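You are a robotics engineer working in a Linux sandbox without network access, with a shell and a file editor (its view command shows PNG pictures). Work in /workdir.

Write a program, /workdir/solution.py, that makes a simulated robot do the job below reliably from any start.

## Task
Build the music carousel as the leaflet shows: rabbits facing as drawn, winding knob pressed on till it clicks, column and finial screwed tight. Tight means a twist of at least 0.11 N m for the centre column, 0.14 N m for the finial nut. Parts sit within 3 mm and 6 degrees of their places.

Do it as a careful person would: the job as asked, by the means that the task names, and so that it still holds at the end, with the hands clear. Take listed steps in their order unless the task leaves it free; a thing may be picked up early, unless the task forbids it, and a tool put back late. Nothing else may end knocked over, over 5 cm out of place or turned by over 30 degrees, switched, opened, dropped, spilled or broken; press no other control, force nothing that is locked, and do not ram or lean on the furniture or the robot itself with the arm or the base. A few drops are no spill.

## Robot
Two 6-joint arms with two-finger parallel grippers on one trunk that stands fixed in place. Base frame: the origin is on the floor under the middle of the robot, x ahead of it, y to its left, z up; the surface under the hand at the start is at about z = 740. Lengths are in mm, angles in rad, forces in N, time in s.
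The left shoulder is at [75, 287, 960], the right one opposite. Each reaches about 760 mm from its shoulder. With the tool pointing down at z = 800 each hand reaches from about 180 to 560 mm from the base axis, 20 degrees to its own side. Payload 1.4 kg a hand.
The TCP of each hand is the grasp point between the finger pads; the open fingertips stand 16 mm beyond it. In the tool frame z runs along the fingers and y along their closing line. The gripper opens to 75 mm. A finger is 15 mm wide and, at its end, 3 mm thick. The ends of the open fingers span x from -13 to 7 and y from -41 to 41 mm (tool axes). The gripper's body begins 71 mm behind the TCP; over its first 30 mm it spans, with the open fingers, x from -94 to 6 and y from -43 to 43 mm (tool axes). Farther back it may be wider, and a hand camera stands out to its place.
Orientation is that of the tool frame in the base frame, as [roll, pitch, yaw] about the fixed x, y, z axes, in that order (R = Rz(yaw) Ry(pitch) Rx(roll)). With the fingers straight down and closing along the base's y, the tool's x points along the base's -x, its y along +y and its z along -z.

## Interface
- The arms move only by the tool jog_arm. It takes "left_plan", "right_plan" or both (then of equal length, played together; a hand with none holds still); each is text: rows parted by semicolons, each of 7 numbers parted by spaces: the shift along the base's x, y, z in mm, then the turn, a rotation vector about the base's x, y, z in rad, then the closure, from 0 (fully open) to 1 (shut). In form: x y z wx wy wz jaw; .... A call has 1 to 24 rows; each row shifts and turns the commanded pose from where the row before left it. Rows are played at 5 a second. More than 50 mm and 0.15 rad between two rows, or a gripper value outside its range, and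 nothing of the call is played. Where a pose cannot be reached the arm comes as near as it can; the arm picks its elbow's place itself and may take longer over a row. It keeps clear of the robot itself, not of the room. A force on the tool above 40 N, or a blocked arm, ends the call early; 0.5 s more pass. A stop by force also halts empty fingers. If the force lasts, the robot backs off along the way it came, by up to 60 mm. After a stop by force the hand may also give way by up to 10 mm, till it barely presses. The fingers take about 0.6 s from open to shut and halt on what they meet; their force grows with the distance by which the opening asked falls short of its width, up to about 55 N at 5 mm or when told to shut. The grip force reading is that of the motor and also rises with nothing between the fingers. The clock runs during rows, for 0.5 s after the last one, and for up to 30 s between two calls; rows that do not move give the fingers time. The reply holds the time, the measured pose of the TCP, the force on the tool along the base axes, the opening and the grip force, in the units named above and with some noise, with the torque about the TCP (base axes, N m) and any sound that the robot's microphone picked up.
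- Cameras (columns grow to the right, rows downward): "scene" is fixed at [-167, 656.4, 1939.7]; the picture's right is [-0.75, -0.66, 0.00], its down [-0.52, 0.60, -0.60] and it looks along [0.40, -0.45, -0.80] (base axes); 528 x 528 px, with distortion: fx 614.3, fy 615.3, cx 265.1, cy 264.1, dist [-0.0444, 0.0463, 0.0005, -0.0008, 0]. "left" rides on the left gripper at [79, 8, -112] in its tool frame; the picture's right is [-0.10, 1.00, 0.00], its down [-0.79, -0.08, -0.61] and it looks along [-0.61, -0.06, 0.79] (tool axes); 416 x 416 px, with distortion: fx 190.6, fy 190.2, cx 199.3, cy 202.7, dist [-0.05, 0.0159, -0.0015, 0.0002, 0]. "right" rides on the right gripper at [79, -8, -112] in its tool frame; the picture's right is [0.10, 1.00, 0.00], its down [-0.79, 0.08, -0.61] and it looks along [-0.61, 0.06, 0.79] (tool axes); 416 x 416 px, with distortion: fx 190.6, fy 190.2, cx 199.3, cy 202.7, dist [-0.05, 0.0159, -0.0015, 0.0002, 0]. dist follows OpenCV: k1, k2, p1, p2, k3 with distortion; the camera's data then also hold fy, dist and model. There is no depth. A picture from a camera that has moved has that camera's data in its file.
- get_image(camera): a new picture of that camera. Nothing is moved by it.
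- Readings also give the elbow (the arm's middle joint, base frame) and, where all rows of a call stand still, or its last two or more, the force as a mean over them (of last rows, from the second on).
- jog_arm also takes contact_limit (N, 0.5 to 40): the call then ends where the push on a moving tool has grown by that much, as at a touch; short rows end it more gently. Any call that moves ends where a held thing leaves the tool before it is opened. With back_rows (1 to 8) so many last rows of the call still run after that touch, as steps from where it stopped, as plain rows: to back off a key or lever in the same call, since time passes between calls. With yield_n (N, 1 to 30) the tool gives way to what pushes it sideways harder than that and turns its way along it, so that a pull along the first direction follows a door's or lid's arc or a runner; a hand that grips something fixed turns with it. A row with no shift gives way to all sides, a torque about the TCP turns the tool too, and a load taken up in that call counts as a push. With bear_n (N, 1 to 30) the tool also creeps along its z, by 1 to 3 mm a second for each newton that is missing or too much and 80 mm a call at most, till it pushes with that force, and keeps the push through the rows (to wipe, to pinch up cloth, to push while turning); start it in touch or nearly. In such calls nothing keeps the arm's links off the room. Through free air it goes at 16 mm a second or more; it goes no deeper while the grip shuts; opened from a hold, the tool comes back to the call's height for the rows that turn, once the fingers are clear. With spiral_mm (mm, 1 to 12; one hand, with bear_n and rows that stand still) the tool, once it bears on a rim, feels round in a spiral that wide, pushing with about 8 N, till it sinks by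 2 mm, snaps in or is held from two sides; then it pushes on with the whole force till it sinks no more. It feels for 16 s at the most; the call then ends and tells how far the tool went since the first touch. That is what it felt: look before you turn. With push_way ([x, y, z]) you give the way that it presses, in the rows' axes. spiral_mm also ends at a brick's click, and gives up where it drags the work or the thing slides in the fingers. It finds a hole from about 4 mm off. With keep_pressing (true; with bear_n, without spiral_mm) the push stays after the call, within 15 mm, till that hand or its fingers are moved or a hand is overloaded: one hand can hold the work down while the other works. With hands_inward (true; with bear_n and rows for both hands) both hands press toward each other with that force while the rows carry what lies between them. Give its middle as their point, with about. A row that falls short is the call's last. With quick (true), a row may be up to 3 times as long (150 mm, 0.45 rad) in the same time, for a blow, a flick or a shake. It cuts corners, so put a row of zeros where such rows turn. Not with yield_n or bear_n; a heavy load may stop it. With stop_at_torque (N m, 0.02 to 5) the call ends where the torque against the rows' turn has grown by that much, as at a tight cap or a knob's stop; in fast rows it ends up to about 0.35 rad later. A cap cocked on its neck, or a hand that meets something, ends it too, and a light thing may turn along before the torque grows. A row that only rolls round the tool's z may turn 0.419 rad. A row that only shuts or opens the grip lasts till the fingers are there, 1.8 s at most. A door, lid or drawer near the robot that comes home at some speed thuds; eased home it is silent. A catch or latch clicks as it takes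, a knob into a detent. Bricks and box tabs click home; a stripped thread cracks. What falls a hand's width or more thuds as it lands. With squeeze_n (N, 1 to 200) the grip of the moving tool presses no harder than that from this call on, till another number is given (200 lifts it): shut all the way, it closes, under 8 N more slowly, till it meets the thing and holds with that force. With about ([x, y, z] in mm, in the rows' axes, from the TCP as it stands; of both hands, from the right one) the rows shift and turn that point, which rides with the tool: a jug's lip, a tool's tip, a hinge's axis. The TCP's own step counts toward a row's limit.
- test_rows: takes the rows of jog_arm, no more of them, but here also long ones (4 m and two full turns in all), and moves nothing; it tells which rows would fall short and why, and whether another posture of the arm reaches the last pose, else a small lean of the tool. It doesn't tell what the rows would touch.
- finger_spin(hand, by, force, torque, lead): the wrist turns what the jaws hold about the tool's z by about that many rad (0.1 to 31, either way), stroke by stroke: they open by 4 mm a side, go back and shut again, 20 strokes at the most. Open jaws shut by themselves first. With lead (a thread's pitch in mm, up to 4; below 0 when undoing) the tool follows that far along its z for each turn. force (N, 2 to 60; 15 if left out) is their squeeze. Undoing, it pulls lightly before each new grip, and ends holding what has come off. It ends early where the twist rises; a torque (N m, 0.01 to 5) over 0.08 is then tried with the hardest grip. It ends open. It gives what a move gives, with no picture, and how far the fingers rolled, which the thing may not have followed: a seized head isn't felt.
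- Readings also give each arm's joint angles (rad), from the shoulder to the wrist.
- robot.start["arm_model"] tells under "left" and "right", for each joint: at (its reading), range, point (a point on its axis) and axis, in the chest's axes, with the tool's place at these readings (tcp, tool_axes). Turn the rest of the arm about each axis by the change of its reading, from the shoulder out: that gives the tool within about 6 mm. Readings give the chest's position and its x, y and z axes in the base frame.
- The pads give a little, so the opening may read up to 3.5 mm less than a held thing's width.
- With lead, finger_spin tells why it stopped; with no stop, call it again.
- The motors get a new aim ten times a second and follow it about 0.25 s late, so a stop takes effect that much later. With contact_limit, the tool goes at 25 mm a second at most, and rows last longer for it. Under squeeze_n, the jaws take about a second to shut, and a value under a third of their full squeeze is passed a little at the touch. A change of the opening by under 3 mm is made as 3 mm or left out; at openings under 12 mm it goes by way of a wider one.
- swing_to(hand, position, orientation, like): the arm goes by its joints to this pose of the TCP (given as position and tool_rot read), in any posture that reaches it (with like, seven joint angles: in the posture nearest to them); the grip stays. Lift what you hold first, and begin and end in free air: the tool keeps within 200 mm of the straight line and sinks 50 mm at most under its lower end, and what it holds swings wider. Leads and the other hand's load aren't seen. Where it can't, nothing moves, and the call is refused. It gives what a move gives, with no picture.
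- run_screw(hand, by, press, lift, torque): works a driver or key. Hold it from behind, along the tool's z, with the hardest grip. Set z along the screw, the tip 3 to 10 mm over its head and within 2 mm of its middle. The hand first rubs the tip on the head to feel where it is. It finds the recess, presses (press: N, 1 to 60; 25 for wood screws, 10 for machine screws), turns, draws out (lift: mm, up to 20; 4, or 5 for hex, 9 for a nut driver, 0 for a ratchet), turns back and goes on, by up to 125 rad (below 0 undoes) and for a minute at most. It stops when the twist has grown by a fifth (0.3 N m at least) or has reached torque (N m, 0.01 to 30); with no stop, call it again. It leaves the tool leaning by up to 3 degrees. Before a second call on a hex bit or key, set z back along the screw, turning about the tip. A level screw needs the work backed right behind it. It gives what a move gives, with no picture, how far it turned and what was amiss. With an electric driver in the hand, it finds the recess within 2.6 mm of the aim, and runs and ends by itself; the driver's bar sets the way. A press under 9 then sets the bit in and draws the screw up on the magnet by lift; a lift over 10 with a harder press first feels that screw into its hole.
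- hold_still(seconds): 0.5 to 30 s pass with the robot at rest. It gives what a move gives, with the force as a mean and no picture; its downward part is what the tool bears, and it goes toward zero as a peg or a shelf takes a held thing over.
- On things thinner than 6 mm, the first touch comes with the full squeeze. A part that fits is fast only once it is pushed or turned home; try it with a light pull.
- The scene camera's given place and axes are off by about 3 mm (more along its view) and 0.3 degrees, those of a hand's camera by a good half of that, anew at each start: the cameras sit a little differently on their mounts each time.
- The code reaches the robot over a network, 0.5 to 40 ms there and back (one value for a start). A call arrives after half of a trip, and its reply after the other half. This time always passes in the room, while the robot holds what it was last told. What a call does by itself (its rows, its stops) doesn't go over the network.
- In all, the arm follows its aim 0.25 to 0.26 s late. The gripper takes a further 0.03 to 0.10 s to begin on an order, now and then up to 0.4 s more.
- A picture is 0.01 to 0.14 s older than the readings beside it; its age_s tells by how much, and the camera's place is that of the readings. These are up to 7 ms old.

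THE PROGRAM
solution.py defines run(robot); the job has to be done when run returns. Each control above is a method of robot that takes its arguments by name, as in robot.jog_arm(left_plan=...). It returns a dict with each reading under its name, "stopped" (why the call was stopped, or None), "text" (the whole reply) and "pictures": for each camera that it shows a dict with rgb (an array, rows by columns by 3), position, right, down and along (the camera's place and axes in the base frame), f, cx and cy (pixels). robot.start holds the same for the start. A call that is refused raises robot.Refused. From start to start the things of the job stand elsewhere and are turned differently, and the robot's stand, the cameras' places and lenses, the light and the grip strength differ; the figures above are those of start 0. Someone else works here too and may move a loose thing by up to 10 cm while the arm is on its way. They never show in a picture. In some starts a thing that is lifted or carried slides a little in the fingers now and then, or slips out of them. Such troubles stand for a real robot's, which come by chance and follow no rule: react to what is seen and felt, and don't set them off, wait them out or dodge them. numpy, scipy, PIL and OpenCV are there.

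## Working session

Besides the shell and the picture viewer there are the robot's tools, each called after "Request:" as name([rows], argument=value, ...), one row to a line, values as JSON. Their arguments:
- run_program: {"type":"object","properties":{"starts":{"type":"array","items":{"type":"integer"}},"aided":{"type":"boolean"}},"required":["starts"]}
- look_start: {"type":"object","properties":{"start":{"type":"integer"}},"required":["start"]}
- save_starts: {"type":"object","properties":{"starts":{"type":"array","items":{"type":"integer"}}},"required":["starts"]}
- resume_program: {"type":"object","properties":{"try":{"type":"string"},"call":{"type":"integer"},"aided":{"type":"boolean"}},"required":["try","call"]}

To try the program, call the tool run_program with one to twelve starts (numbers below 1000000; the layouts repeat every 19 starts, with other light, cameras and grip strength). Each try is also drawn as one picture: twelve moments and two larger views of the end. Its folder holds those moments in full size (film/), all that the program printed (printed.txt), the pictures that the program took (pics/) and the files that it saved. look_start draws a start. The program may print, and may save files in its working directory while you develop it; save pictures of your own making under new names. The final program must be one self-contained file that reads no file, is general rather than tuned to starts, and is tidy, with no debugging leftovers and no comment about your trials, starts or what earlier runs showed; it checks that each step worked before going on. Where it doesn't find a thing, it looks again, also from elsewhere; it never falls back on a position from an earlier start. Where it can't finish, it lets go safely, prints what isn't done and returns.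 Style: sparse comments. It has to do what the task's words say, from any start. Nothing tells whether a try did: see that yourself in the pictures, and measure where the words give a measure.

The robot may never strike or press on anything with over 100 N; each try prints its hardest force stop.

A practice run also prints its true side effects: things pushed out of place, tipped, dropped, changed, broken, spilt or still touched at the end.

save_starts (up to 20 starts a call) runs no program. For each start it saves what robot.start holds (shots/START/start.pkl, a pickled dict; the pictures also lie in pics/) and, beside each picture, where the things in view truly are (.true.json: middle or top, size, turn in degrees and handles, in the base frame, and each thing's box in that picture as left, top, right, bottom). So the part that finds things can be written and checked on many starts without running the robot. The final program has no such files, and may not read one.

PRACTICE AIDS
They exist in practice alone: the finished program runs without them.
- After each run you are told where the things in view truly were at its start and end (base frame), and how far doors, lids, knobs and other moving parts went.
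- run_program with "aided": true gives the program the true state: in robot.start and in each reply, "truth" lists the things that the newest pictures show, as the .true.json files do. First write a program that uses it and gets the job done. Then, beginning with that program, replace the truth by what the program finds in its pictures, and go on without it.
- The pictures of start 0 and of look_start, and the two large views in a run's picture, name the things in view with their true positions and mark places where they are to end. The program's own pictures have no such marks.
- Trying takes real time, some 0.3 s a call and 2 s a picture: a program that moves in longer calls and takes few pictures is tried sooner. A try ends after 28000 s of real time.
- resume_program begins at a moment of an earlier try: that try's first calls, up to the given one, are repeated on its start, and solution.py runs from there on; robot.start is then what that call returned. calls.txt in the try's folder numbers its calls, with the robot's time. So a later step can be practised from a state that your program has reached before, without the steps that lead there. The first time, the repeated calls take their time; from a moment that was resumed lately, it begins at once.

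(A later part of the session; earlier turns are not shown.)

```bash
cd /workdir && sed -n 520,1010p solution.py
```

```text
    return np.array([heading, shoulder, elbow, pitch - shoulder - elbow, sway, np.arctan2(M[1, 0], M[0, 0])])


def reach(hand, T, point=(0, 0, 0)):
    """Joint angles within their range. Where the arm falls short, the tool leans outward about its point."""
    q, pivot = joints(hand, T), at(*apply(T, point))
    step = pivot @ pose(rot([0.01 * np.sin(q[0]), -0.01 * np.cos(q[0]), 0]), np.zeros(3)) @ inv(pivot)
    for _ in range(70):
        if q[2] >= LOW[2] and q[3] <= HIGH[3]:
            break
        T = step @ T
        q = joints(hand, T)
    return np.clip(q, LOW, HIGH)


def weight_torques(hand, q):
    T, points, axes = chain(hand, q)
    ends = np.vstack([points, apply(T, [-44, 0, -20])])
    middles = (ends[:-1] + ends[1:]) / 2
    return np.array([sum(axes[j] @ np.cross(middles[k] - points[j], [0, 0, -0.00981 * MASSES[k]])
                         for k in range(j, 6)) for j in range(6)])


# ---------------------------------------------------------------- where things are

def spread(xy, z=0.03, tilt=0.02, yaw=0.0):
    """Standard deviations of a pose, from millimetres and degrees."""
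    return np.array([xy, xy, z, tilt * DEG, tilt * DEG, yaw * DEG])


class Thing:
    """A part or a camera. Its pose is held in the frame of what carries it."""
    ESTIMATES = ("parent", "local", "shown", "seen")

    def __init__(self, kind, parent, local, shape=None):
        self.kind, self.parent, self.local, self.shape = kind, parent, local, shape or SHAPES.get(kind)
        self.index = np.arange(0)
        self.shown, self.seen = 0.0, 0.0

    def pose(self):
        return self.local if self.parent is None else self.parent.pose() @ self.local

    def shift(self, d):
        self.local = nudged(self.local, d)

    def rides_on(self, other):
        return self is other or isinstance(self.parent, Thing) and self.parent.rides_on(other)

    def twists(self, size):
        """The motion about the base's origin for a unit change of each estimated number."""
        M = np.zeros((6, size)) if self.parent is None else self.parent.twists(size)
        if len(self.index):
            R = np.eye(3) if self.parent is None else self.parent.pose()[:3, :3]
            M[:, self.index] = np.block([[R, np.cross(self.pose()[:3, 3], R.T).T], [np.zeros((3, 3)), R]])
        return M


class World:
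    """One Kalman filter over the things, the cameras and the arms' errors, fed with edges."""

    def __init__(self):
        self.nodes, self.things, self.cov = [], [], np.zeros((0, 0))
        self.random = np.random.default_rng(0)

    def enrol(self, node, sigma):
        node.index = len(self.cov) + np.arange(len(sigma))
        self.cov = block_diag(self.cov, np.diag(np.square(sigma)))
        self.nodes.append(node)
        if getattr(node, "shape", None):
            self.things.append(node)
        return node

    def loosen(self, thing, sigma, pivot=None):
        """Allows for a shift, and for a turn about a pivot given in the carrier's frame."""
        A = np.diag(sigma)
        if pivot is not None:
            A[:3, 3:] = np.cross(A[3:, 3:], thing.local[:3, 3] - pivot).T
        self.cov[np.ix_(thing.index, thing.index)] += A @ A.T

    def put(self, thing, parent, local, sigma, pivot=None):
        thing.parent, thing.local = parent, local
        self.cov[thing.index] = self.cov[:, thing.index] = 0
        self.loosen(thing, sigma, pivot)

    def rest(self, part, T, sigma):
        """Takes a loose part to be at T, or just above or below that where it would rest on something."""
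        P = apply(T, part.shape.outline)
        foot = P[P[:, 2] < P[:, 2].min() + 1].mean(0)
        others = [(thing.shape, thing.pose()) for thing in self.things if thing is not part]
        air = trace(others, at(*foot[:2], P[:, 2].min() + 6), np.array([[0, 0, -1.0]]))[0][0] - 6
        if abs(air) < 5:
            T, sigma = above(T, -air), sigma * [1, 1, 0.3 if lies(T) else 0.1, 1, 1, 1]
        self.put(part, None, T, sigma, foot)

    def evolve(self, node, keep, sigma):
        """Lets a node's numbers fade to a share of themselves and take on new noise."""
        self.cov[node.index] *= keep[:, None]
        self.cov[:, node.index] *= keep
        self.cov[node.index, node.index] += np.square(sigma)

    def shift(self, d):
        for node in self.nodes:
            if d[node.index].any():
                node.shift(d[node.index])

    def linearise(self, view, camera, things, wanted):
        """The edges to expect, and how their pixels move with the estimated numbers."""
        eye, items = camera.pose(), [(t.shape, t.pose()) for t in things]
        e = Edges(view, eye, items, [things.index(t) for t in wanted])
        size = len(self.cov)
        J, own = np.zeros((len(e.uv), 2, size)), camera.twists(size)
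        for k in np.unique(e.item):
            m = e.item == k
            P = apply(items[k][1], e.point[m])
            g = np.stack([view.project(apply(inv(eye), P + 0.01 * d)) - e.uv[m] for d in np.eye(3)], -1) / 0.01
            J[m] = np.concatenate([g, np.cross(P[:, None], g)], -1) @ (things[k].twists(size) - own)
        return e, J

    def search(self, view, e, J):
        """The likeliest change of the estimate, where it's too unsure for the edges to be matched at once."""
        values, vectors = np.linalg.eigh(self.cov)
        root = vectors * np.sqrt(np.maximum(values, 0))
        share = e.trust / np.sqrt(20 + np.bincount(e.item, e.trust)[e.item])
        chosen = self.random.choice(len(share), min(260, len(share)), False, share / share.sum())
        few, A = e.subset(chosen), (J[chosen] @ root).reshape(-1, len(root))
        powers, ways = np.linalg.eigh(A.T @ A / len(chosen))
        if powers[-1] < 1.5 ** 2:
            return np.zeros(len(root))
        count = min(8, (powers > 0.8 ** 2).sum())
        sizes, ways = np.sqrt(powers[::-1][:count]), ways.T[::-1][:count]
        A = A @ ways.T
        Z = self.random.normal(size=(int(min(6000, 100 * np.prod(1 + sizes[:3] / 2))), count)) * 1.3
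        Z[0] = 0
        for pixels in (3.0, 2.0, 1.3, 0.8, 0.5, 0):
            merit = np.concatenate([few.score(view, few.uv + (z @ A.T).reshape(len(z), -1, 2)).sum(1)
                                    for z in np.array_split(Z, len(Z) // 300 + 1)]) - 0.5 * (Z ** 2).sum(1)
            best = Z[np.argsort(-merit)[:16]]
            Z = np.vstack([best, np.repeat(best, 25, 0)
                           + self.random.normal(size=(25 * len(best), count)) * np.minimum(pixels / sizes, 0.7)])
        return root @ ways.T @ best[0]

    def observe(self, view, camera, wanted, screens=()):
        """Fits the estimate to a picture, and notes for each thing how much of it showed and matched."""
        things = self.things + list(screens)
        for thing in wanted:
            thing.shown = thing.seen = 0.0
        e, J = self.linearise(view, camera, things, wanted)
        if e.trust.sum() < 5:
            return
        moved = self.search(view, e, J)
        self.shift(moved)
        belief = np.ones(len(things))
        for reach in (4.0, 3.0, 2.0):
            e, J = self.linearise(view, camera, things, wanted)
            offset, weight = e.match(view, e.uv, reach)
            J = np.einsum("ni,nik->nk", e.normal, J)
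            active = np.nonzero(np.abs(J).sum(0) > 1e-6)[0]
            J, P = J[:, active], self.cov[:, active]
            counted = weight * belief[e.item] / (1 + np.bincount(e.item, weight)[e.item] / 60) / 0.5 ** 2
            miss = offset
            for _ in range(5):
                w = counted / (1 + (miss / (0.3 * reach)) ** 2)
                H = J.T @ (J * w[:, None])
                gain = P @ np.linalg.inv(np.eye(len(active)) + H @ P[active])
                total = gain @ (J.T @ (w * (offset + J @ moved[active])))
                miss = offset - J @ (total - moved)[active]
            self.shift(total - moved)
            moved = total
            shown = np.bincount(e.item, e.trust, len(things))
            seen = np.bincount(e.item, weight * (np.abs(miss) < 1.1), len(things)) / (shown + 1e-6)
            belief = np.clip((seen - 0.12) / 0.2, 0, 1)
        self.cov = self.cov - gain @ H @ P.T
        self.cov = (self.cov + self.cov.T) / 2
        for thing, a, b in zip(things, shown, seen):
            if thing in wanted:
                thing.shown, thing.seen = a, b

    def family(self, body):
        return [thing for thing in self.things if thing.rides_on(body)]

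    def matched(self, body):
        """How much edge of a thing and its load the last picture should have shown, and how much it did."""
        return np.array([(t.shown, t.shown * t.seen) for t in self.family(body)]).sum(0)

    def save(self):
        return self.cov.copy(), [{name: getattr(node, name) for name in node.ESTIMATES} for node in self.nodes]

    def restore(self, saved):
        self.cov = saved[0].copy()
        for node, values in zip(self.nodes, saved[1]):
            vars(node).update(values)

    def recheck(self, view, camera, screens, body, sigma, gain, least=0.35, pivot=None):
        """Tries whether a thing has moved by about sigma, and keeps that if gain times as much of it then fits."""
        saved, (expected, before) = self.save(), self.matched(body)
        self.loosen(body, sigma, pivot)
        self.observe(view, camera, self.family(body), screens)
        shown, seen = self.matched(body)
        better = seen > max(gain * before + 2, least * max(shown, 0.8 * expected))
        if not better:
            self.restore(saved)
        return better

    def clearance(self, P, skip=()):
        """How near the points come to the table, to the robot's body or to a thing."""
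        least = min(P[:, 2].min() - TABLE, (P[:, ::2] - PLATFORM).max(1).min())
        for thing in self.things:
            if thing not in skip:
                Q = apply(inv(thing.pose()), P)
                middle, radius = thing.shape.ball
                Q = Q[np.linalg.norm(Q - middle, axis=1) < radius + min(least, 40)]
                if len(Q):
                    least = min(least, thing.shape.distance(Q).min())
        return least


# ---------------------------------------------------------------- finding things

CELL, UNSEEN = 4.0, 9.0
GRID = np.stack(np.meshgrid(np.arange(100, 860, CELL), np.arange(-1050, 1050, CELL), indexing="ij"), -1)

# How a part may come to lean or lie when it has fallen.
TIPS = dict.fromkeys(("movement", "tree", "knob", "column", "pole", "finial"), [(0.4, 0), (np.pi / 2, 0)])
TIPS.update(dict.fromkeys(("large gear", "small gear", "turntable", "canopy"), [(0.3, 0), (0.2, 0.2)]))
TIPS["deck"] = [(0.26, 0), (-0.26, 0), (0, 0.22), (0, -0.22)]
TIPS["rabbit"] = [(0.4, 0), (1.65, 0), (-1.65, 0), (0, 1.8), (0, -1.8)]


def tints(rgb):
    """Log red and log blue against green, and log brightness."""
    c = np.log(np.asarray(rgb, np.float32) + 6)
    return np.stack([c[..., 0] - c[..., 1], c[..., 2] - c[..., 1], c.mean(-1)], -1)


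def materials(t):
    """How much each pixel looks like the table, a tray, the deck and the case."""
    kinds = ((PINE, (0.07, 0.1, 0.5)), (BLUE, (0.1, 0.13, 0.7)), (GREEN, (0.15, 0.2, 0.6)),
             (np.multiply(WALNUT, 0.8), (0.13, 0.2, 0.5)))
    return [np.exp(-0.5 * (((t - tints(c)) / width) ** 2).sum(-1) ** 2 / 4).astype(np.float32) for c, width in kinds]


def table_tints(view, camera, height):
    """The tints that a picture shows over the grid, at a height above the table, less those of the table's wood."""
    P = apply(inv(camera), np.dstack([GRID, np.full(GRID.shape[:2], TABLE + height)]))
    uv = view.project(P)
    shown = view.inside(uv, 1) & (P[..., 2] > 0.6 * np.hypot(P[..., 0], P[..., 1]))
    t = tints(sample(view.rgb, uv))
    warmth = t[..., 0] - t[..., 1]
    wood = shown & (GRID[..., 0] > 210) & (warmth > 0.33) & (t[..., 2] > np.median(t[shown, 2]) - 0.3)
    if wood.sum() < 200:
        return np.full(t.shape, UNSEEN)
    wood &= warmth > np.percentile(warmth[wood], 80) - 0.1
    return np.where(shown[..., None], t - np.median(t[wood], 0), UNSEEN)


def table_end(cameras, hand):
    """How far the table is seen to reach on a hand's side, but no farther than where any picture shows a wall."""
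    y, ends, walls = -SIDE[hand] * GRID[0, :, 1], [], []
    for view, camera in cameras:
        t = table_tints(view, camera, 0)[np.abs(GRID[:, 0, 0] - 390) < 170]
        beige = (np.abs(t - (-0.03, 0.07, -0.1)) < (0.11, 0.18, 0.6)).all(-1)
        warm = t[..., 0] - t[..., 1] > -0.13
        wood, pale = (beige & warm).mean(0), (beige & ~warm).mean(0)
        ends.append(y[wood > 0.3].max(initial=0))
        beyond = np.sort(y[(y > ends[-1]) & (pale > 0.2) & (pale > 3 * wood)])
        if len(beyond) > 8:
            walls.append(beyond[2])
    return min([max(ends), *walls])


def locate(family, cameras):
    """The pose at which the case or a tray, with its load, best fits the pictures."""
    items = [(t.shape, at(z=TABLE) @ inv(family[0].pose()) @ t.pose()) for t in family]
    kinds = [t.kind for t in family]
    height, half = (8, 60) if kinds[0] != "case" else (45 if "deck" in kinds else 20, 34)
    maps = np.mean([materials(table_tints(view, camera, height) + tints(PINE)) for view, camera in cameras], 0)
    u = np.arange(-half, half + 1) * CELL
    X, Y = np.meshgrid(u, u, indexing="ij")
    rays = unit(np.c_[X.ravel(), Y.ravel(), np.full(X.size, -5000.0)])
    _, colour, who = trace(items, at(z=TABLE + 5000), rays)
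    body = (who >= 0).reshape(X.shape).astype(np.uint8)
    near = cv2.dilate(body, np.ones((9, 9))) > 0
    drawn = np.array(materials(tints(colour).reshape(*X.shape, 3))) * near
    stencils = (2 * drawn - drawn.sum(0)).astype(np.float32)
    best = (-np.inf, None)
    for yaw in np.arange(-140, -39, 3.0):
        turn = cv2.getRotationMatrix2D((half, half), yaw, 1)
        fit = sum(cv2.matchTemplate(m, cv2.warpAffine(s, turn, X.shape), cv2.TM_CCORR) for m, s in zip(maps, stencils))
        i, j = np.unravel_index(fit.argmax(), fit.shape)
        if fit[i, j] > best[0]:
            best = fit[i, j], at(*GRID[i + half, j + half], TABLE, yaw * DEG)
    return best[1]


class Comparison:
    """A hand camera's picture held against how the known things would look without one of them."""
    WIDTH = np.array([0.14, 0.2, 0.5])
    SHADOW = np.array([0.6, 0.57, 0.53])

    def __init__(self, view, arm, part):
        self.view, self.camera, self.kind, self.shape = view, arm.camera.pose(), part.kind, part.shape
        self.eye, *self.screens = (Thing(t.kind, None, t.pose(), t.shape) for t in (arm.camera, *arm.gripper))
        things = [thing for thing in arm.world.things if thing is not part] + self.screens
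        self.uv = np.stack(np.meshgrid(*(np.arange(1, n - 1, 1.5) for n in view.size)), -1)
        self.rays = view.rays(self.uv.reshape(-1, 2))
        self.far, self.behind, who = trace([(t.shape, t.pose()) for t in things], self.camera, self.rays)
        self.hits = apply(self.camera, self.rays * self.far[:, None])
        on_table = (self.hits[:, 0] > 205) & ((self.hits[:, 0] < 660) | (who >= 0))
        plain = np.array([t.kind not in ("canopy", "finger", "palm") for t in things] + [True])[who]
        self.valid = (self.far < 500) & on_table & plain
        rgb = sample(view.rgb, self.uv).reshape(-1, 3) + 1
        self.glare = rgb[:, :2].min(1) > 240
        if self.valid.any():
            rgb *= np.median((self.behind / rgb)[self.valid], 0)
        for k in np.nonzero(np.bincount(who[self.valid] + 1) > 800)[0] - 1:
            self.behind[who == k] *= np.median((rgb / self.behind)[self.valid & (who == k)], 0)
        self.tints = tints(rgb)
        self.unlike = self.distance(self.behind)

    def distance(self, colour, pixels=slice(None)):
        """How unlike a colour the pixels are, whether that is lit or lies in a shadow."""
        lit, dark = (np.linalg.norm((self.tints[pixels] - tints(colour * light)) / self.WIDTH, axis=1)
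                     for light in (1, self.SHADOW))
        return np.minimum(lit, dark + 0.2)

    def evidence(self, T):
        """From -1 to 1 for each pixel that the part would cover at T: whether it looks like the part."""
        middle, radius = self.shape.ball
        o = apply(inv(self.camera) @ T, middle)
        i = np.nonzero(o @ o - (self.rays @ o) ** 2 < radius ** 2)[0]
        far, colour, who = trace([(self.shape, T)], self.camera, self.rays[i])
        shown = (who == 0) & (far < self.far[i]) & ~self.glare[i]
        i, colour = i[shown], colour[shown]
        like = np.minimum(self.distance(colour, i), self.distance(0.75 * colour + 0.25 * self.behind[i], i))
        return np.clip(np.minimum(self.unlike[i], 3) - like, -1, self.valid[i])

    def presence(self, T):
        evidence = self.evidence(T)
        return evidence.mean() if len(evidence) > 8 else 0.0

    def mask(self):
        """The pixels that have one of the part's colours and that nothing known explains."""
        colours = {tuple(c[6:]) for c in self.shape.cones} | {tuple(c) for _, c in self.shape.hulls}
        like = np.min([self.distance(share * 0.85 * np.array(c) + (1 - share) * self.behind)
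                       for c in colours for share in (1, 0.75)], 0)
        behind = self.behind.reshape(*self.uv.shape[:2], 3)
        unlike = np.min([self.distance(np.roll(behind, (i, j), (0, 1)).reshape(-1, 3))
                         for i in (-1, 0, 1) for j in (-1, 0, 1)], 0)
        mask = self.valid & (like < 2) & (unlike > like + 0.5)
        return cv2.morphologyEx(mask.reshape(behind.shape[:2]).astype(np.uint8), cv2.MORPH_OPEN, np.ones((2, 2)))

    def patches(self):
        """For each patch of the mask: the ray to it, the height behind it and its area."""
        count, labels = cv2.connectedComponents(cv2.dilate(self.mask(), np.ones((3, 3))))
        for k in range(1, count):
            i = np.nonzero(labels.ravel() == k)[0]
            area = ((1.5 * self.far[i] / self.view.f[0]) ** 2 * self.rays[i, 2] ** 3).sum()
            yield self.camera[:3, :3] @ unit(self.rays[i].mean(0)), np.percentile(self.hits[i, 2], 40), area

    def resting(self, ray, floor, heading, tip):
        """The poses, with the part tipped over by a turn, in which it best explains a patch."""
        eye, (middle, radius) = self.camera[:3, 3], self.shape.ball
        guesses = []
        for yaw in np.arange(0, 360, 15) * DEG:
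            R = rot([0, 0, heading + yaw]) @ rot([*tip, 0])
            centre = eye + ray * (floor - ((self.shape.outline - middle) @ R[2]).min() - eye[2]) / ray[2]
            T = pose(R, centre - R @ middle)
            guesses.append((self.evidence(T).sum() if yaw or any(tip) else np.inf, T))
        ways = np.diag([radius, radius, 0, 0, 0, 1])[[0, 1, 5]]
        return [polished([self], T, middle, ways, (0.3, 0.15, 0.15, 0.07, 0.04))
                for _, T in sorted(guesses, key=lambda g: -g[0])[:2 if 0 < norm(tip) < 1 else 3]]

    def guesses(self, places):
        """Where the picture may show the part, the likeliest first: near one of the places, or on a patch."""
        ways = np.diag([15, 15, 0, 1, 1, 0])[[0, 1, 3, 4]]
        found = [polished([self], T, np.zeros(3), ways, (0.15, 0.1, 0.05, 0.03)) for T in places]
        for ray, floor, _ in sorted(self.patches(), key=lambda patch: -patch[2])[:3]:
            for tip in [(0, 0)] + TIPS[self.kind]:
                found += self.resting(ray, floor, yaw_of(places[0]), tip)
        return sorted((T for T in found if merit([self], T) > 8 and self.presence(T) > 0.25),
                      key=lambda T: -merit([self], T))


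def merit(comparisons, T):
    return sum(comparison.evidence(T).sum() for comparison in comparisons)


def polished(comparisons, T, pivot, ways, steps):
    """T, nudged about a pivot along the ways for as long as that fits the pictures better."""
    best = merit(comparisons, T)
    for step, way in product(steps, ways):
        centre = at(*apply(T, pivot))
        for sign in (-1, 1):
            U = centre @ nudged(at(), sign * step * way) @ inv(centre) @ T
            if (fit := merit(comparisons, U)) > best:
                best, T = fit, U
                break
    return T


def alike(A, B, middle, within):
    """Whether two poses put a part in about the same place, pointing the same way."""
    return norm(apply(A, middle) - apply(B, middle)) < within and norm(gap(A, B)[3:]) < within / 20


def identify(world, part, comparisons, guesses):
    """Of the guesses, the pose that fits several pictures best, or None if the pictures don't bear it out."""
    (middle, radius), tried, results = part.shape.ball, [], []
    for T in sorted(guesses, key=lambda T: -merit(comparisons, T)):
        if any(alike(T, U, middle, 10) for U in tried) or sum(lies(U) == lies(T) for U in tried) > 2 + 3 * lies(T):
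            continue
        tried.append(T)
        T = polished(comparisons, T, middle, np.diag([radius, radius, radius, 1, 1, 1]), (0.15, 0.1, 0.1, 0.05, 0.05))
        for width in (1, 0.5):
            world.rest(part, T, width * spread(2.5, 2.5, 4, 5))
            fits = []
            for c in comparisons:
                world.observe(c.view, c.eye, [part], c.screens)
                fits.append((part.shown, part.seen))
            T = part.pose()
        scores = [min(seen, 0.7) + c.presence(T) for c, (shown, seen) in zip(comparisons, fits) if shown > 4]
        worth = merit(comparisons, T) + sum(3 * shown * (seen - 0.4) for shown, seen in fits)
        sunk = apply(T, part.shape.outline)[:, 2].min() < TABLE - 5
        if len(scores) > 1 and sorted(scores)[-2] > 0.5 and np.mean(scores) > 0.58 and not sunk:
            results.append((worth * (1 if lies(T) else 1.1 + 0.08 * np.cos(gap(T, guesses[0])[5])), T))
    return max(results, key=lambda result: result[0], default=(0, None))[1]


class Imprint:
    """How a held part looks from the hand's camera, which stays the same unless the part slides."""
    SLIDES = np.r_[0, np.arange(-5, 14.1, 0.5)]

    def __init__(self, view, camera, things, part):
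        corners = np.clip(view.project(apply(inv(camera) @ part.pose(), part.shape.outline)), 8, view.size - 8)
        uv = np.stack(np.meshgrid(*map(np.arange, np.floor(corners.min(0)), corners.max(0) + 1)), -1)
        rays = view.rays(uv.reshape(-1, 2))
        far, _, who = trace([(t.shape, t.pose()) for t in things], camera, rays)
        inner = cv2.erode((who == things.index(part)).reshape(uv.shape[:2]).astype(np.uint8), np.ones((3, 3)))
        self.points = (rays * far[:, None])[inner.ravel() > 0]
        self.marks = self.texture(view, self.points)

    @staticmethod
    def texture(view, points):
        t = tints(view.rgb)
        t -= cv2.GaussianBlur(t, (1, 0), 0, sigmaY=2.5)
        return np.tanh(sample(t, view.project(points)) / (0.07, 0.125, 0.225))

    def slide(self, view, way):
        """How far the part has slid along a way, in the camera's axes, since the last picture."""
        found = self.texture(view, self.points + self.SLIDES[:, None, None] * way)
        sizes = np.sqrt((found ** 2).sum((1, 2)) * (self.marks ** 2).sum()) + 1e-6
        misfit = 1.03 - (found * self.marks).sum((1, 2)) / sizes
        slide = self.SLIDES[misfit.argmin()]
        if abs(slide) < 1.5 or misfit[0] < 1.4 * misfit.min():
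            return 0.0
        self.points = self.points + slide * way
        return slide


# ---------------------------------------------------------------- arms

FRICTION = np.array([1.5, 5, 3.5, 2, 2.3, 2]) / 1000
# The true joint angles differ from the readings by a fixed part, a wandering part, flex under weight, backlash,
# and parts that grow with the first three joints' angles and near full stretch.
FIXED, WANDER = np.array([20, 20, 20, 35, 35, 35]) / 1000, np.array([2, 2, 2, 4, 4, 4]) / 1000
FLEX, BACKLASH = np.array([0, 1, 1, 4, 4, 0]) / 1000, np.array([1.5, 0.3, 0.3, 1, 1.5, 1.5]) / 1000
POSTURE = np.repeat([10, 10, 10, 20], 6) / 1000
PLAY = 0.0025
PADS = (0, 0, 10)


class Trouble(Exception):
    pass


class Arm:
    """An arm with its camera. Poses are true ones: the readings, corrected by what the pictures have shown."""
    ESTIMATES = ("errors",)

    def __init__(self, robot, world, hand):
        self.robot, self.world, self.hand, side = robot, world, hand, SIDE[hand]
        self.errors = np.r_[np.zeros(18), PLAY, np.zeros(29)]
        world.enrol(self, np.r_[FIXED, WANDER, FLEX, BACKLASH, POSTURE])
        self.play, self.lead, self.travelled = np.zeros((3, 6))
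        self.q, self.held, self.imprint, self.width, self.jaw = None, None, None, 0.0, 0.0
        self.touching = self.clicked = False
        self.fingers = [Thing("finger", self, at(), finger_shape(s, s != side)) for s in (-1, 1)]
        self.gripper = self.fingers + [Thing("palm", self, at(), palm_shape(side))]
        self.read(robot.start)
        self.command = forward(hand, self.q)
        self.mount = inv(self.command) @ View(robot.start["pictures"][hand]).given
```

```bash
cd /workdir && sed -n 1010,1480p solution.py
```

```text
        self.mount = inv(self.command) @ View(robot.start["pictures"][hand]).given
        self.camera = world.enrol(Thing("camera", self, self.mount), spread(1.4, 1.4, 0.2, 0.2))

    def terms(self, q, play):
        posture = np.r_[q[:3] - (0.3 * SIDE[self.hand], 0.7, 1.5), max(1.3 - q[2], 0) ** 2]
        return np.hstack([np.eye(6), np.eye(6), np.diag(weight_torques(self.hand, q)), -np.diag(play),
                          np.kron(posture, np.eye(6))])

    def reading_at(self, goal, play):
        """What the joints will read when they truly stand at goal."""
        q = goal
        for _ in range(2):
            q = goal - self.terms(q, play) @ self.errors
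        return q

    def angles(self):
        return self.q + self.basis @ self.errors

    def pose(self):
        return forward(self.hand, self.angles())

    def shift(self, d):
        self.errors = self.errors + d

    def twists(self, size):
        M = np.zeros((6, size))
        M[:, self.index] = jacobian(self.hand, self.angles(), np.zeros(3)) @ self.basis
        return M

    def played(self, play, step):
        return np.clip(play + step / PLAY, -1, 1)

    def note(self, q):
        if self.q is not None:
            self.play = self.played(self.play, q - self.q)
            self.travelled = self.travelled + np.abs(q - self.q)
        self.q, self.basis = q, self.terms(q, self.play)

    def read(self, reply):
        self.reply, self.opening = reply, reply[self.hand + "_opening"]
        R = Rotation.from_euler("xyz", reply[self.hand + "_tool_rot"]).as_matrix()
        self.note(joints(self.hand, pose(R, reply[self.hand + "_position"])))
        for finger, side in zip(self.fingers, (-1, 1)):
            finger.local = at(0, side * self.opening / 2)
        self.clicked |= any(line.startswith("heard") and ("snap" in line or "click" in line)
                            for line in reply["text"].splitlines())

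    def look(self, calibrate=False, ignored=None):
        view = View(self.robot.get_image(camera=self.hand)["pictures"][self.hand])
        self.note(joints(self.hand, view.given @ inv(self.mount)))
        keep = np.ones(len(self.errors))
        keep[6:12] = np.exp(-norm(self.travelled) / 1.5 - 0.004)
        self.world.evolve(self, keep, np.resize(WANDER, len(keep)) * np.sqrt(1 - keep ** 2))
        self.errors, self.travelled = self.errors * keep, np.zeros(6)
        if self.held:
            down = unit(-self.pose()[2, :3] * [1, 0, 1])
            slide = self.imprint.slide(view, down @ self.mount[:3, :3])
            if slide:
                self.held.shift(np.r_[slide * down, 0, 0, 0])
                self.world.loosen(self.held, spread(0.2, 0.6, 0.5), PADS)
        if calibrate:
            self.world.observe(view, self.camera, self.gripper, self.gripper)
        self.world.observe(view, self.camera, [t for t in self.world.things if t is not ignored], self.gripper)
        return view

    def trim(self, excess):
        """Learns by how much the joints trail their command, unless the tool is held up by something."""
        miss = jacobian(self.hand, self.q)[:3] @ excess
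        share = 0.1 if -unit(miss) @ self.force() > 3 else 1 if norm(miss) > 2 else 0.6
        self.command = forward(self.hand, joints(self.hand, self.command) - share * excess)

    def follow(self, path, rest=1, **options):
        """Plays a row for each set of true joint angles, leading each joint by its friction and by the load."""
        rows, before, play = [], self.q, self.play
        lag = joints(self.hand, self.command) - self.lead - before
        excess = lag - np.clip(lag, -FRICTION, FRICTION)
        if path and not self.touching:
            self.trim(excess)
        lag -= excess
        for goal, load in path:
            moving = self.reading_at(goal, play) - before
            play = self.played(play, moving * (1 + 3 * (np.abs(moving) > 0.001)))
            q = self.reading_at(goal, play)
            lag, before = np.clip(lag + 2 * (q - before), -FRICTION, FRICTION), q
            self.lead = jacobian(self.hand, q).T @ load / STIFFNESS
            d = gap(forward(self.hand, np.clip(q + lag + self.lead, LOW - 0.07, HIGH + 0.07)), self.command)
            pieces = int(max(norm(d[:3]) / 49, norm(d[3:]) / 0.147)) + 1
            for _ in range(pieces):
                rows.append(np.r_[np.round(d[:3] / pieces, 1), np.round(d[3:] / pieces, 3)])
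                self.command = nudged(self.command, rows[-1])
        return self.play_rows(rows + [np.zeros(6)] * rest, **options)

    def play_rows(self, rows, **options):
        """Whether the rows were played to their end, and not stopped by the twist."""
        cause = ""
        for i in range(0, len(rows), 24):
            plan = ";".join(" ".join(f"{v:.3f}" for v in (*row, self.jaw)) for row in rows[i:i + 24])
            self.read(self.robot.jog_arm(**{self.hand + "_plan": plan}, **options))
            cause = self.reply["stopped"] or "out of reach" * ("out of reach" in self.reply["text"])
            if cause:
                self.command, self.lead = forward(self.hand, self.q), np.zeros(6)
                break
        if self.held and (self.opening < self.width / 2 or "left the tool" in cause):
            part, self.held = self.held, None
            self.world.put(part, None, part.pose(), np.zeros(6))
            raise Trouble(f"the {part.kind} has slipped out")
        if cause and "torque" not in cause:
            raise Trouble(f"the {self.hand} arm was stopped: {cause}")
        return not cause

    def solve(self, T, point):
        """Joint angles for T. A small step sideways is left to the wrist, as the first joint has backlash."""
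        q, first = reach(self.hand, T, point), self.angles()[0]
        if abs(q[0] - first) < 0.004:
            J = jacobian(self.hand, q, apply(T, point)) * np.array([1, 1, 1, 8, 8, 8])[:, None]
            q += np.r_[1, -np.linalg.lstsq(J[:, 1:], J[:, 0], rcond=None)[0]] * (first - q[0])
        return q

    def straight(self, start, T, pace, point=PADS, push=0.0):
        """A straight path at about pace mm a row, which ends pushing down with a force."""
        d = gap(T, start)
        count = int(max(norm(d[:3]), norm(d[3:]) * 250) / pace) + 1
        load = np.r_[0, 0, -push, np.cross(T[:3, :3] @ point, [0, 0, -push])]
        return [(self.solve(nudged(start, d * u), point), load * u) for u in np.arange(1, count + 1) / count]

    def arc(self, a, b):
        """A path between two sets of joint angles that starts and ends gently."""
        d = gap(forward(self.hand, b), forward(self.hand, a))
        count = int(max(norm(d[:3]) / 28, np.abs(b - a).max() / 0.085, norm(d[3:]) / 0.085)) + 2
        return [(a + (b - a) * u, np.zeros(6)) for u in (1 - np.cos(np.pi * np.arange(1, count + 1) / count)) / 2]

    def line(self, T, pace=12.0, point=PADS, push=0.0, rest=1):
        self.follow(self.straight(self.pose(), T, pace, point, push), rest)

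    def relax(self):
        self.touching = False
        self.line(self.pose())

    def grip(self, opening, squeeze=25):
        self.jaw = float(np.clip(1 - opening / 75, 0, 1))
        self.follow([], 2, squeeze_n=squeeze)

    def force(self):
        return np.array(self.reply[self.hand + "_contact_force"])

    def twist(self):
        """The mean torque about the vertical that the resting tool bears."""
        readings = []
        for _ in range(3):
            self.read(self.robot.hold_still(seconds=0.5))
            readings.append(self.reply[self.hand + "_moment"][2])
        return np.mean(readings)


# ---------------------------------------------------------------- the job

# How a part is held: its width there, where the fingers close, how low their tips go, and how hard they press.
HOLDS = {
    "case": (8, (91, 0), 22, 25),
    "movement": (6, (0, 0), 34, 40), "large gear": (18.4, (0, 0), 5.5, 25), "small gear": (15.8, (0, 0), 5.5, 25),
    "deck": (25.7, SPINDLE, 12.3, 30), "tree": (22.6, (0, 0), 17, 25), "knob": (22.2, (0, 0), 4, 25),
    "turntable": (22, (0, 0), 8, 30), "column": (21.8, (0, 0), 50, 30), "rabbit": (10, (0, 0), 23, 35),
    "pole": (7.2, (0, 0), 50, 50), "canopy": (22.4, (0, 0), 25.5, 30), "finial": (20.6, (0, 0), 2.5, 30),
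}
# How a part that lies on its side is held, best first: its width there, and how far along it.
SIDE_HOLDS = {
    "movement": [(6, z) for z in (45, 36)], "tree": [(22.6, z) for z in (27, 22, 32)], "knob": [(22.2, 9)],
    "rabbit": [(10, 28), (24.2, 5), (10, 20), (24.2, 3.5)], "finial": [(20.6, 6)],
    "column": [(21.8, z) for z in (58, 66, 44, 28, 10)],
    "pole": [(7.2, z) for z in (54, 61, 44, 33, 20, 8)] + [(68, 34)],
}
# How far above its seat a part first meets it, and above which height it isn't down.
ENTRIES = {
    "movement": (4.6, 2.4), "large gear": (64, 4), "small gear": (14, 4), "deck": (50, 2.8), "tree": (8, 3.5),
    "knob": (12.5, 5), "turntable": (30, 3.5), "column": (8, 4), "rabbit": (7, 3), "pole": (10.4, 4),
    "canopy": (43, 3), "finial": (3, 1.8),
}
# Where a part is aimed, try after try: ahead, to the left and turned.
AIMS = ((0, 0, 0), (0, 0, 0), (1.3, 0, 1), (-1.3, 0, -1), (0, 1.2, -1), (0, -1.2, 1), (2.4, 0, 0), (-2.4, 0, 0))
DECK_EDGE = ((83, 63), (83, -63), (-83, -63), (-35, -65))
TIGHT = {"column": 0.11, "finial": 0.14}
FREE_TURNING = ("tree", "knob", "column", "pole", "finial")
SLIDE = np.array([1, 0.2, 3, 0.5 * DEG, 3 * DEG, 4 * DEG])
CREEP = np.array([0.15, 0.05, 0.15, 0.1 * DEG, 0.35 * DEG, 0.3 * DEG])
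SWING = np.array([0.1, 0.05, 0.2, 0.1 * DEG, 1.5 * DEG, 0.3 * DEG])
Way = namedtuple("Way", "cost arm hold width seat", defaults=(np.inf, None, None, None, None))


def hold_pose(x, y, floor, yaw, tilt):
    """The tool's pose in a part's frame, with the pads' ends on the line x, y and their lowest corner at floor."""
    R = tool_axes(yaw, tilt)
    low = (np.array([(FRONT, 0, 14), (2, 0, TIP), (-4, 0, TIP), (-19, 0, 0)]) @ R.T)[:, 2].min()
    return pose(R, [*((x, y) - (R @ [-1.5, 0, 10])[:2]), floor - low])


def opening_for(T, width):
    return min(width + (9 if lies(T) else 14), 75)


def opening_after(kind, width):
    """How far the fingers open to let go. A rabbit's nose and tail stand out over its base."""
    return width + (10 if kind != "rabbit" else 7 if width < 20 else 22)


def side_holds(kind, T):
    heading, lowest = np.arctan2(T[1, 2], T[0, 2]), apply(T, SHAPES[kind].outline)[:, 2].min()
    for rank, (width, place) in enumerate(SIDE_HOLDS[kind]):
        x, y, z = apply(T, [0, 0, place])
        rolls, depths = (0, -14, 14) if 20 < width < 30 else (0,), (7,)
        yaws = np.array([0, np.pi]) + (np.pi / 2 if width > 60 else 0)
        if kind == "rabbit":
            across = (at(yaw=-heading) @ T)[1:3, int(width < 20)]
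            rolls, depths = [wrap(np.arctan2(across[1], across[0]), np.pi) / DEG], (4.5, 2)
        for roll, depth, yaw, tilt in product(rolls, depths, yaws, (-38, -32, -15, 0, 14, 25, 34, 40)):
            hold = (inv(T) @ at(x, y, z, heading) @ pose(rot([roll * DEG, 0, 0]), np.zeros(3))
                    @ hold_pose(0, 0, -min(z - lowest - 1, depth, 7 - abs(roll) / 5), yaw, tilt * DEG))
            if abs(roll) < 30 and SHAPES[kind].distance(apply(hold, gripper_points(width + 4))).min() > 0:
                yield hold, width, (tilt / 30) ** 2 + (roll / 8) ** 2 + rank / 2 + (depths[0] - depth) / 2


def holds_for(kind, T):
    """The ways to hold a part that is at T: the tool's pose on it, the width between the fingers and a cost."""
    width, (x, y), floor, _ = HOLDS[kind]
    if kind == "case":
        return [(hold_pose(side * x, y, floor, np.pi / 2, tilt * DEG), width, (tilt / 15) ** 2 + (y / 50) ** 2)
                for side in (-1, 1) for y in (-40, -20, 0) for tilt in (0, 10, 20, 30)]
    if lies(T):
        return list(side_holds(kind, T))
    yaws, shifts = ((0, 180), (0, -5, 5)) if kind == "rabbit" else (range(0, 360, 15), (0,))
    return [(hold_pose(x + shift, y, floor, yaw * DEG, tilt * DEG), width, (tilt / 14) ** 2 + (shift / 8) ** 2)
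            for yaw in yaws for shift in shifts for tilt in range(-28, 43, 7)]


def turned(parent, local, step=30):
    """A seat, turned every way about its axis."""
    return [Thing("seat", parent, local @ at(yaw=turn * DEG)) for turn in range(0, 360, step)]


def heading_of(tool):
    return np.arctan2(-tool[1, 0], -tool[0, 0])


def base_of(arm):
    return np.array([60, -300 * SIDE[arm.hand], 0])


def strain(arm, T, lift):
    """How awkward it is for an arm to be at T and above it."""
    q = np.array([joints(arm.hand, above(T, h)) for h in (0, lift)])
    room = np.minimum(q - LOW, HIGH - q).min(0)
    if room.min() < 0.01:
        return np.inf
    return 12 * (np.maximum(0.37 - room, 0) ** 2).sum() + 0.35 * q[0, 5] ** 2 + q[0, 4] ** 2


def shows(view, arm, part):
    """Whether a hand's last picture shows a part where it's thought to be, by its edges or by its colours."""
    return part.seen > 0.4 or part.seen + Comparison(view, arm, part).presence(part.pose()) > 0.4


class Job:
    def __init__(self, robot):
        self.robot, self.world = robot, World()
        self.arms = [Arm(robot, self.world, hand) for hand in SIDE]
        self.scene = self.world.enrol(Thing("camera", None, View(robot.start["pictures"]["scene"]).given),
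                                      spread(3.5, 4, 0.3, 0.3))
        self.parts, self.bodies, self.known, self.origins, self.shunned = {}, [], [], {}, []
        self.ends = {hand: table_end(self.first_views(), hand) for hand in SIDE}
        for name in ("case", *LAYOUT):
            body = self.world.enrol(Thing(name, None, at(z=TABLE)), np.zeros(6))
            self.bodies.append(body)
            for kind, x, y in LAYOUT.get(name, ()):
                part = self.world.enrol(Thing(kind, body, at(x, y, 5)), spread(0.4, yaw=0.5))
                self.parts.setdefault(kind, []).append(part)
        self.case = self.bodies[0]

    def first_views(self):
        return [(view, view.given) for view in map(View, self.robot.start["pictures"].values())]

    # -------- moving about

    def nearest(self, spot):
        return min(self.arms, key=lambda arm: norm((spot - base_of(arm))[:2]))

    def lowest_first(self):
        return sorted(self.arms, key=lambda arm: arm.pose()[2, 3])

    def travel(self, arm, T, margin=18):
        """Goes to T over whatever stands between."""
        P, start = gripper_points(max(arm.opening, 75 * (1 - arm.jaw))), arm.pose()
        if arm.held:
            P = np.vstack([P, apply(arm.held.local, arm.held.shape.outline)])
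        for height in np.arange(min(start[2, 3], T[2, 3], 1050), 1060, 12):
            ends = [above(end, max(height - end[2, 3], 0)) for end in (start, T)]
            a, b = (reach(arm.hand, end, PADS) for end in ends)
            count = int(norm(start[:3, 3] - T[:3, 3]) / 20 + np.abs(a - b).max() / 0.3) + 2
            if all(self.world.clearance(apply(forward(arm.hand, a + (b - a) * u), P), [arm.held]) > margin
                   for u in np.linspace(0, 1, count)):
                break
        up = arm.straight(start, ends[0], 20) if height > start[2, 3] + 1 else []
        down = arm.straight(ends[1], T, 16) if height > T[2, 3] + 1 else []
        arm.follow(up + arm.arc(a, b) + down)

    def park(self, arm, raised=False):
        """Draws an arm in and turns it aside, but not past the table's end. Where that is little, it can be raised."""
        fits = [a for a in np.arange(0, 1.5, 0.05) if 285 * np.sin(a) + 48 * np.cos(a) < self.ends[arm.hand] - 340]
        heading = -SIDE[arm.hand] * max(fits, default=0)
        tilt, z = (0.75, 1150) if raised and abs(heading) < 0.5 else (0, 985)
        T = pose(tool_axes(heading, tilt), base_of(arm) + [175 * np.cos(heading), 175 * np.sin(heading), z])
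        try:
            if norm(gap(T, arm.pose())[:3]) > 35:
                self.travel(arm, T)
        except Trouble:
            if not heading:
                raise
            self.ends[arm.hand] = 380
            self.park(arm, raised)

    def open_wide(self, arm):
        while self.world.clearance(apply(arm.pose(), gripper_points(75))) < 10 and arm.pose()[2, 3] < 960:
            arm.line(above(arm.pose(), 30), 9)
        arm.jaw = 0.0

    def settle(self, arm, goal, point, within, pace=6.0):
        """Moves till a point of the tool lies where goal() wants it, going by the readings."""
        for _ in range(3):
            arm.line(goal(), pace, point)
            miss = apply(goal(), point) - apply(arm.pose(), point)
            if norm(miss * [1, 1, 0.4]) < within:
                break
        if norm(miss) > 12:
            raise Trouble(f"the {arm.hand} arm doesn't get to where it should")

    def align(self, arm, goal, point, within, tries=3):
        """The same, going by pictures."""
        for _ in range(tries):
            self.settle(arm, goal, point, 0.8 * within)
            self.look(arm)
            miss = apply(goal(), point) - apply(arm.pose(), point)
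            if norm(miss * [1, 1, 0.4]) < within:
                break

    # -------- seeing

    def look(self, arm, ignored=None):
        """Takes a picture, and follows what has been pushed aside or has slid in the fingers."""
        view = arm.look(ignored=ignored)
        sight = (view, arm.camera, arm.gripper)
        for body in self.bodies:
            shown, seen = self.world.matched(body)
            shaded = arm.held in self.parts["deck"] and norm(gap(arm.held.pose(), body.pose())[:2]) < 40
            if body.parent is None and shown > 150 and seen < 0.45 * shown and not shaded:
                if not self.world.recheck(*sight, body, spread(5, yaw=4), 1.4) and seen < 0.25 * shown:
                    self.world.recheck(*sight, body, spread(30, yaw=12), 2)
        if arm.held and arm.held.seen < 0.4 and arm.held.kind != "pole":
            self.world.recheck(*sight, arm.held, SLIDE, 1.8, 0.55, PADS)
        return view

    def overview(self):
        for arm in self.lowest_first():
            self.park(arm)
        return View(self.robot.get_image(camera="scene")["pictures"]["scene"])

    def survey(self):
        view = self.overview()
        for body in self.bodies:
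            self.find(body, view, self.first_views())

    def fits(self, body, view, camera, screens, cameras, sigma):
        """Whether a picture bears out where the pictures of cameras put the case or a tray."""
        saved = self.world.save()
        self.world.put(body, None, locate(self.world.family(body), cameras), sigma)
        self.world.observe(view, camera, self.world.family(body), screens)
        shown, seen = self.world.matched(body)
        if seen > 0.55 * shown + 10:
            return True
        self.world.restore(saved)
        return False

    def find(self, body, view, others):
        """Finds the case or a tray in the scene camera's picture, or else looks for it with the hands."""
        scene = [(view, self.scene.pose())]
        if (self.fits(body, view, self.scene, (), scene, spread(10, yaw=3))
                or self.fits(body, view, self.scene, (), scene + others, spread(20, yaw=7))):
            return
        guess = locate(self.world.family(body), scene + others)[:3, 3]
        for spot in (guess, *([500, y, TABLE] for y in (0, -300, 300, -600))):
            arm = self.nearest(spot)
            if abs(spot[1]) < self.ends[arm.hand] - 150:
                self.ready(arm, spot)
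                self.travel(arm, self.viewpoint(arm, spot, 0, 0.3, 1000))
                view = arm.look()
                if self.fits(body, view, arm.camera, arm.gripper, [(view, arm.camera.pose())], spread(14, yaw=5)):
                    return
        raise Trouble(f"the {body.kind} can't be found")

    def viewpoint(self, arm, spot, turn=0.0, tilt=0.0, z=950):
        """A pose from which a spot shows between the fingers, from a side that is turned off the arm's way."""
        base = base_of(arm)
        heading = np.arctan2(*(spot - base)[1::-1]) + turn
        way = (spot - base)[:2] - 50 * np.array([np.cos(heading), np.sin(heading)])
        out = np.clip(norm(way), 190, 400)
        tilt += np.clip((norm(way) - out) / 250, 0, 0.4)
        T = pose(tool_axes(heading, tilt), base + [*(out * unit(way)), z])
        while self.world.clearance(apply(T, gripper_points(75))) < 25:
            T = above(T, 10)
        return T

    def beside(self, arm, part):
        """A pose from which a part shows from another side than now."""
        T = above(arm.pose(), 15)
        pivot = at(*part.pose()[:3, 3])
        ways = [pivot @ at(yaw=turn) @ inv(pivot) @ T for turn in (-0.9, -0.6, 0.6, 0.9)] + [T]
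        return min(ways, key=lambda U: min(strain(arm, U, 0), 50) + 20 * (U is T))

    def ready(self, arm, spot):
        """Clears the way for an arm. At its first use it views the kit from three sides, which shows its errors."""
        for other in self.arms:
            if other is not arm:
                self.park(other, raised=True)
        if arm not in self.known:
            for turn, tilt, z in ((0, 0, 950), (0.5, 0.25, 930), (-0.5, 0.1, 910)):
                self.travel(arm, self.viewpoint(arm, spot, turn, tilt, z))
                arm.look(calibrate=True)
            self.known.append(arm)

    # -------- taking hold

    def choose(self, part, start, seats, rise):
        """The arm, hold and seat that are easiest to reach at both ends and leave the gripper clear."""
        def crowding(T, hold, opening):
            P = gripper_points(opening)
            room = min(self.world.clearance(apply(above(T @ hold, h), P), [part]) for h in (3 * lies(T), 15))
            return 3 * max(4 - room, 0) + 0.05 * max(12 - room, 0) if room > 0.5 else np.inf

        def hidden(way):
            """How badly a pole's foot shows: behind something, or end on."""
            T, eye = way.seat.pose(), (way.hold @ way.arm.mount)[:3, 3]
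            sight = apply(T, np.linspace(0, eye, 25)) + [0, 0, 12]
            return 2 * (self.world.clearance(sight, [part, way.seat.parent]) < 6) + 8 * (unit(eye)[2] > 0.94)
        best = Way()
        firsts = [Way(cost + strain(arm, start @ hold, 25 if lies(start) else 60), arm, hold, width)
                  for hold, width, cost in holds_for(part.kind, start) for arm in self.arms]
        for cost, arm, hold, width, _ in sorted(firsts, key=lambda way: way.cost):
            if cost >= best.cost:
                break
            ways = [Way(cost + 1.5 * strain(arm, seat.pose() @ hold, rise), arm, hold, width, seat) for seat in seats]
            ways = sorted((way for way in ways if way.cost < best.cost), key=lambda way: way.cost)
            tight = crowding(start, hold, opening_for(start, width)) if ways else 0
            for way in ways:
                if way.cost + tight < best.cost:
                    end = crowding(way.seat.pose(), hold, max(opening_after(part.kind, width) - 4, width + 6))
                    total = way.cost + max(tight, end) + (hidden(way) if part.kind == "pole" else 0)
                    total += 4 * sum(norm(way.seat.pose()[:3, 3] - place) < 20 for place in self.shunned)
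                    best = way._replace(cost=total) if total < best.cost else best
        return best

    def confirm(self, arm, part):
        """Checks that a part is where it's expected. It, or its tray, may have been pushed a little."""
        self.world.loosen(part, spread(1, yaw=1))
        view = self.look(arm)
        sight = (view, arm.camera, arm.gripper)
        if part.seen < 0.4 and part.parent in self.bodies:
            self.world.recheck(*sight, part.parent, spread(8, yaw=3), 1.25)
        if part.seen < 0.4 and not self.world.recheck(*sight, part, spread(6, yaw=10), 1.6):
            if Comparison(view, arm, part).presence(part.pose()) < (0.3 if part.seen < 0.15 else 0):
                raise Trouble(f"the {part.kind} isn't where it was")

    def take(self, part, way):
        _, arm, hold, width, _ = way
```

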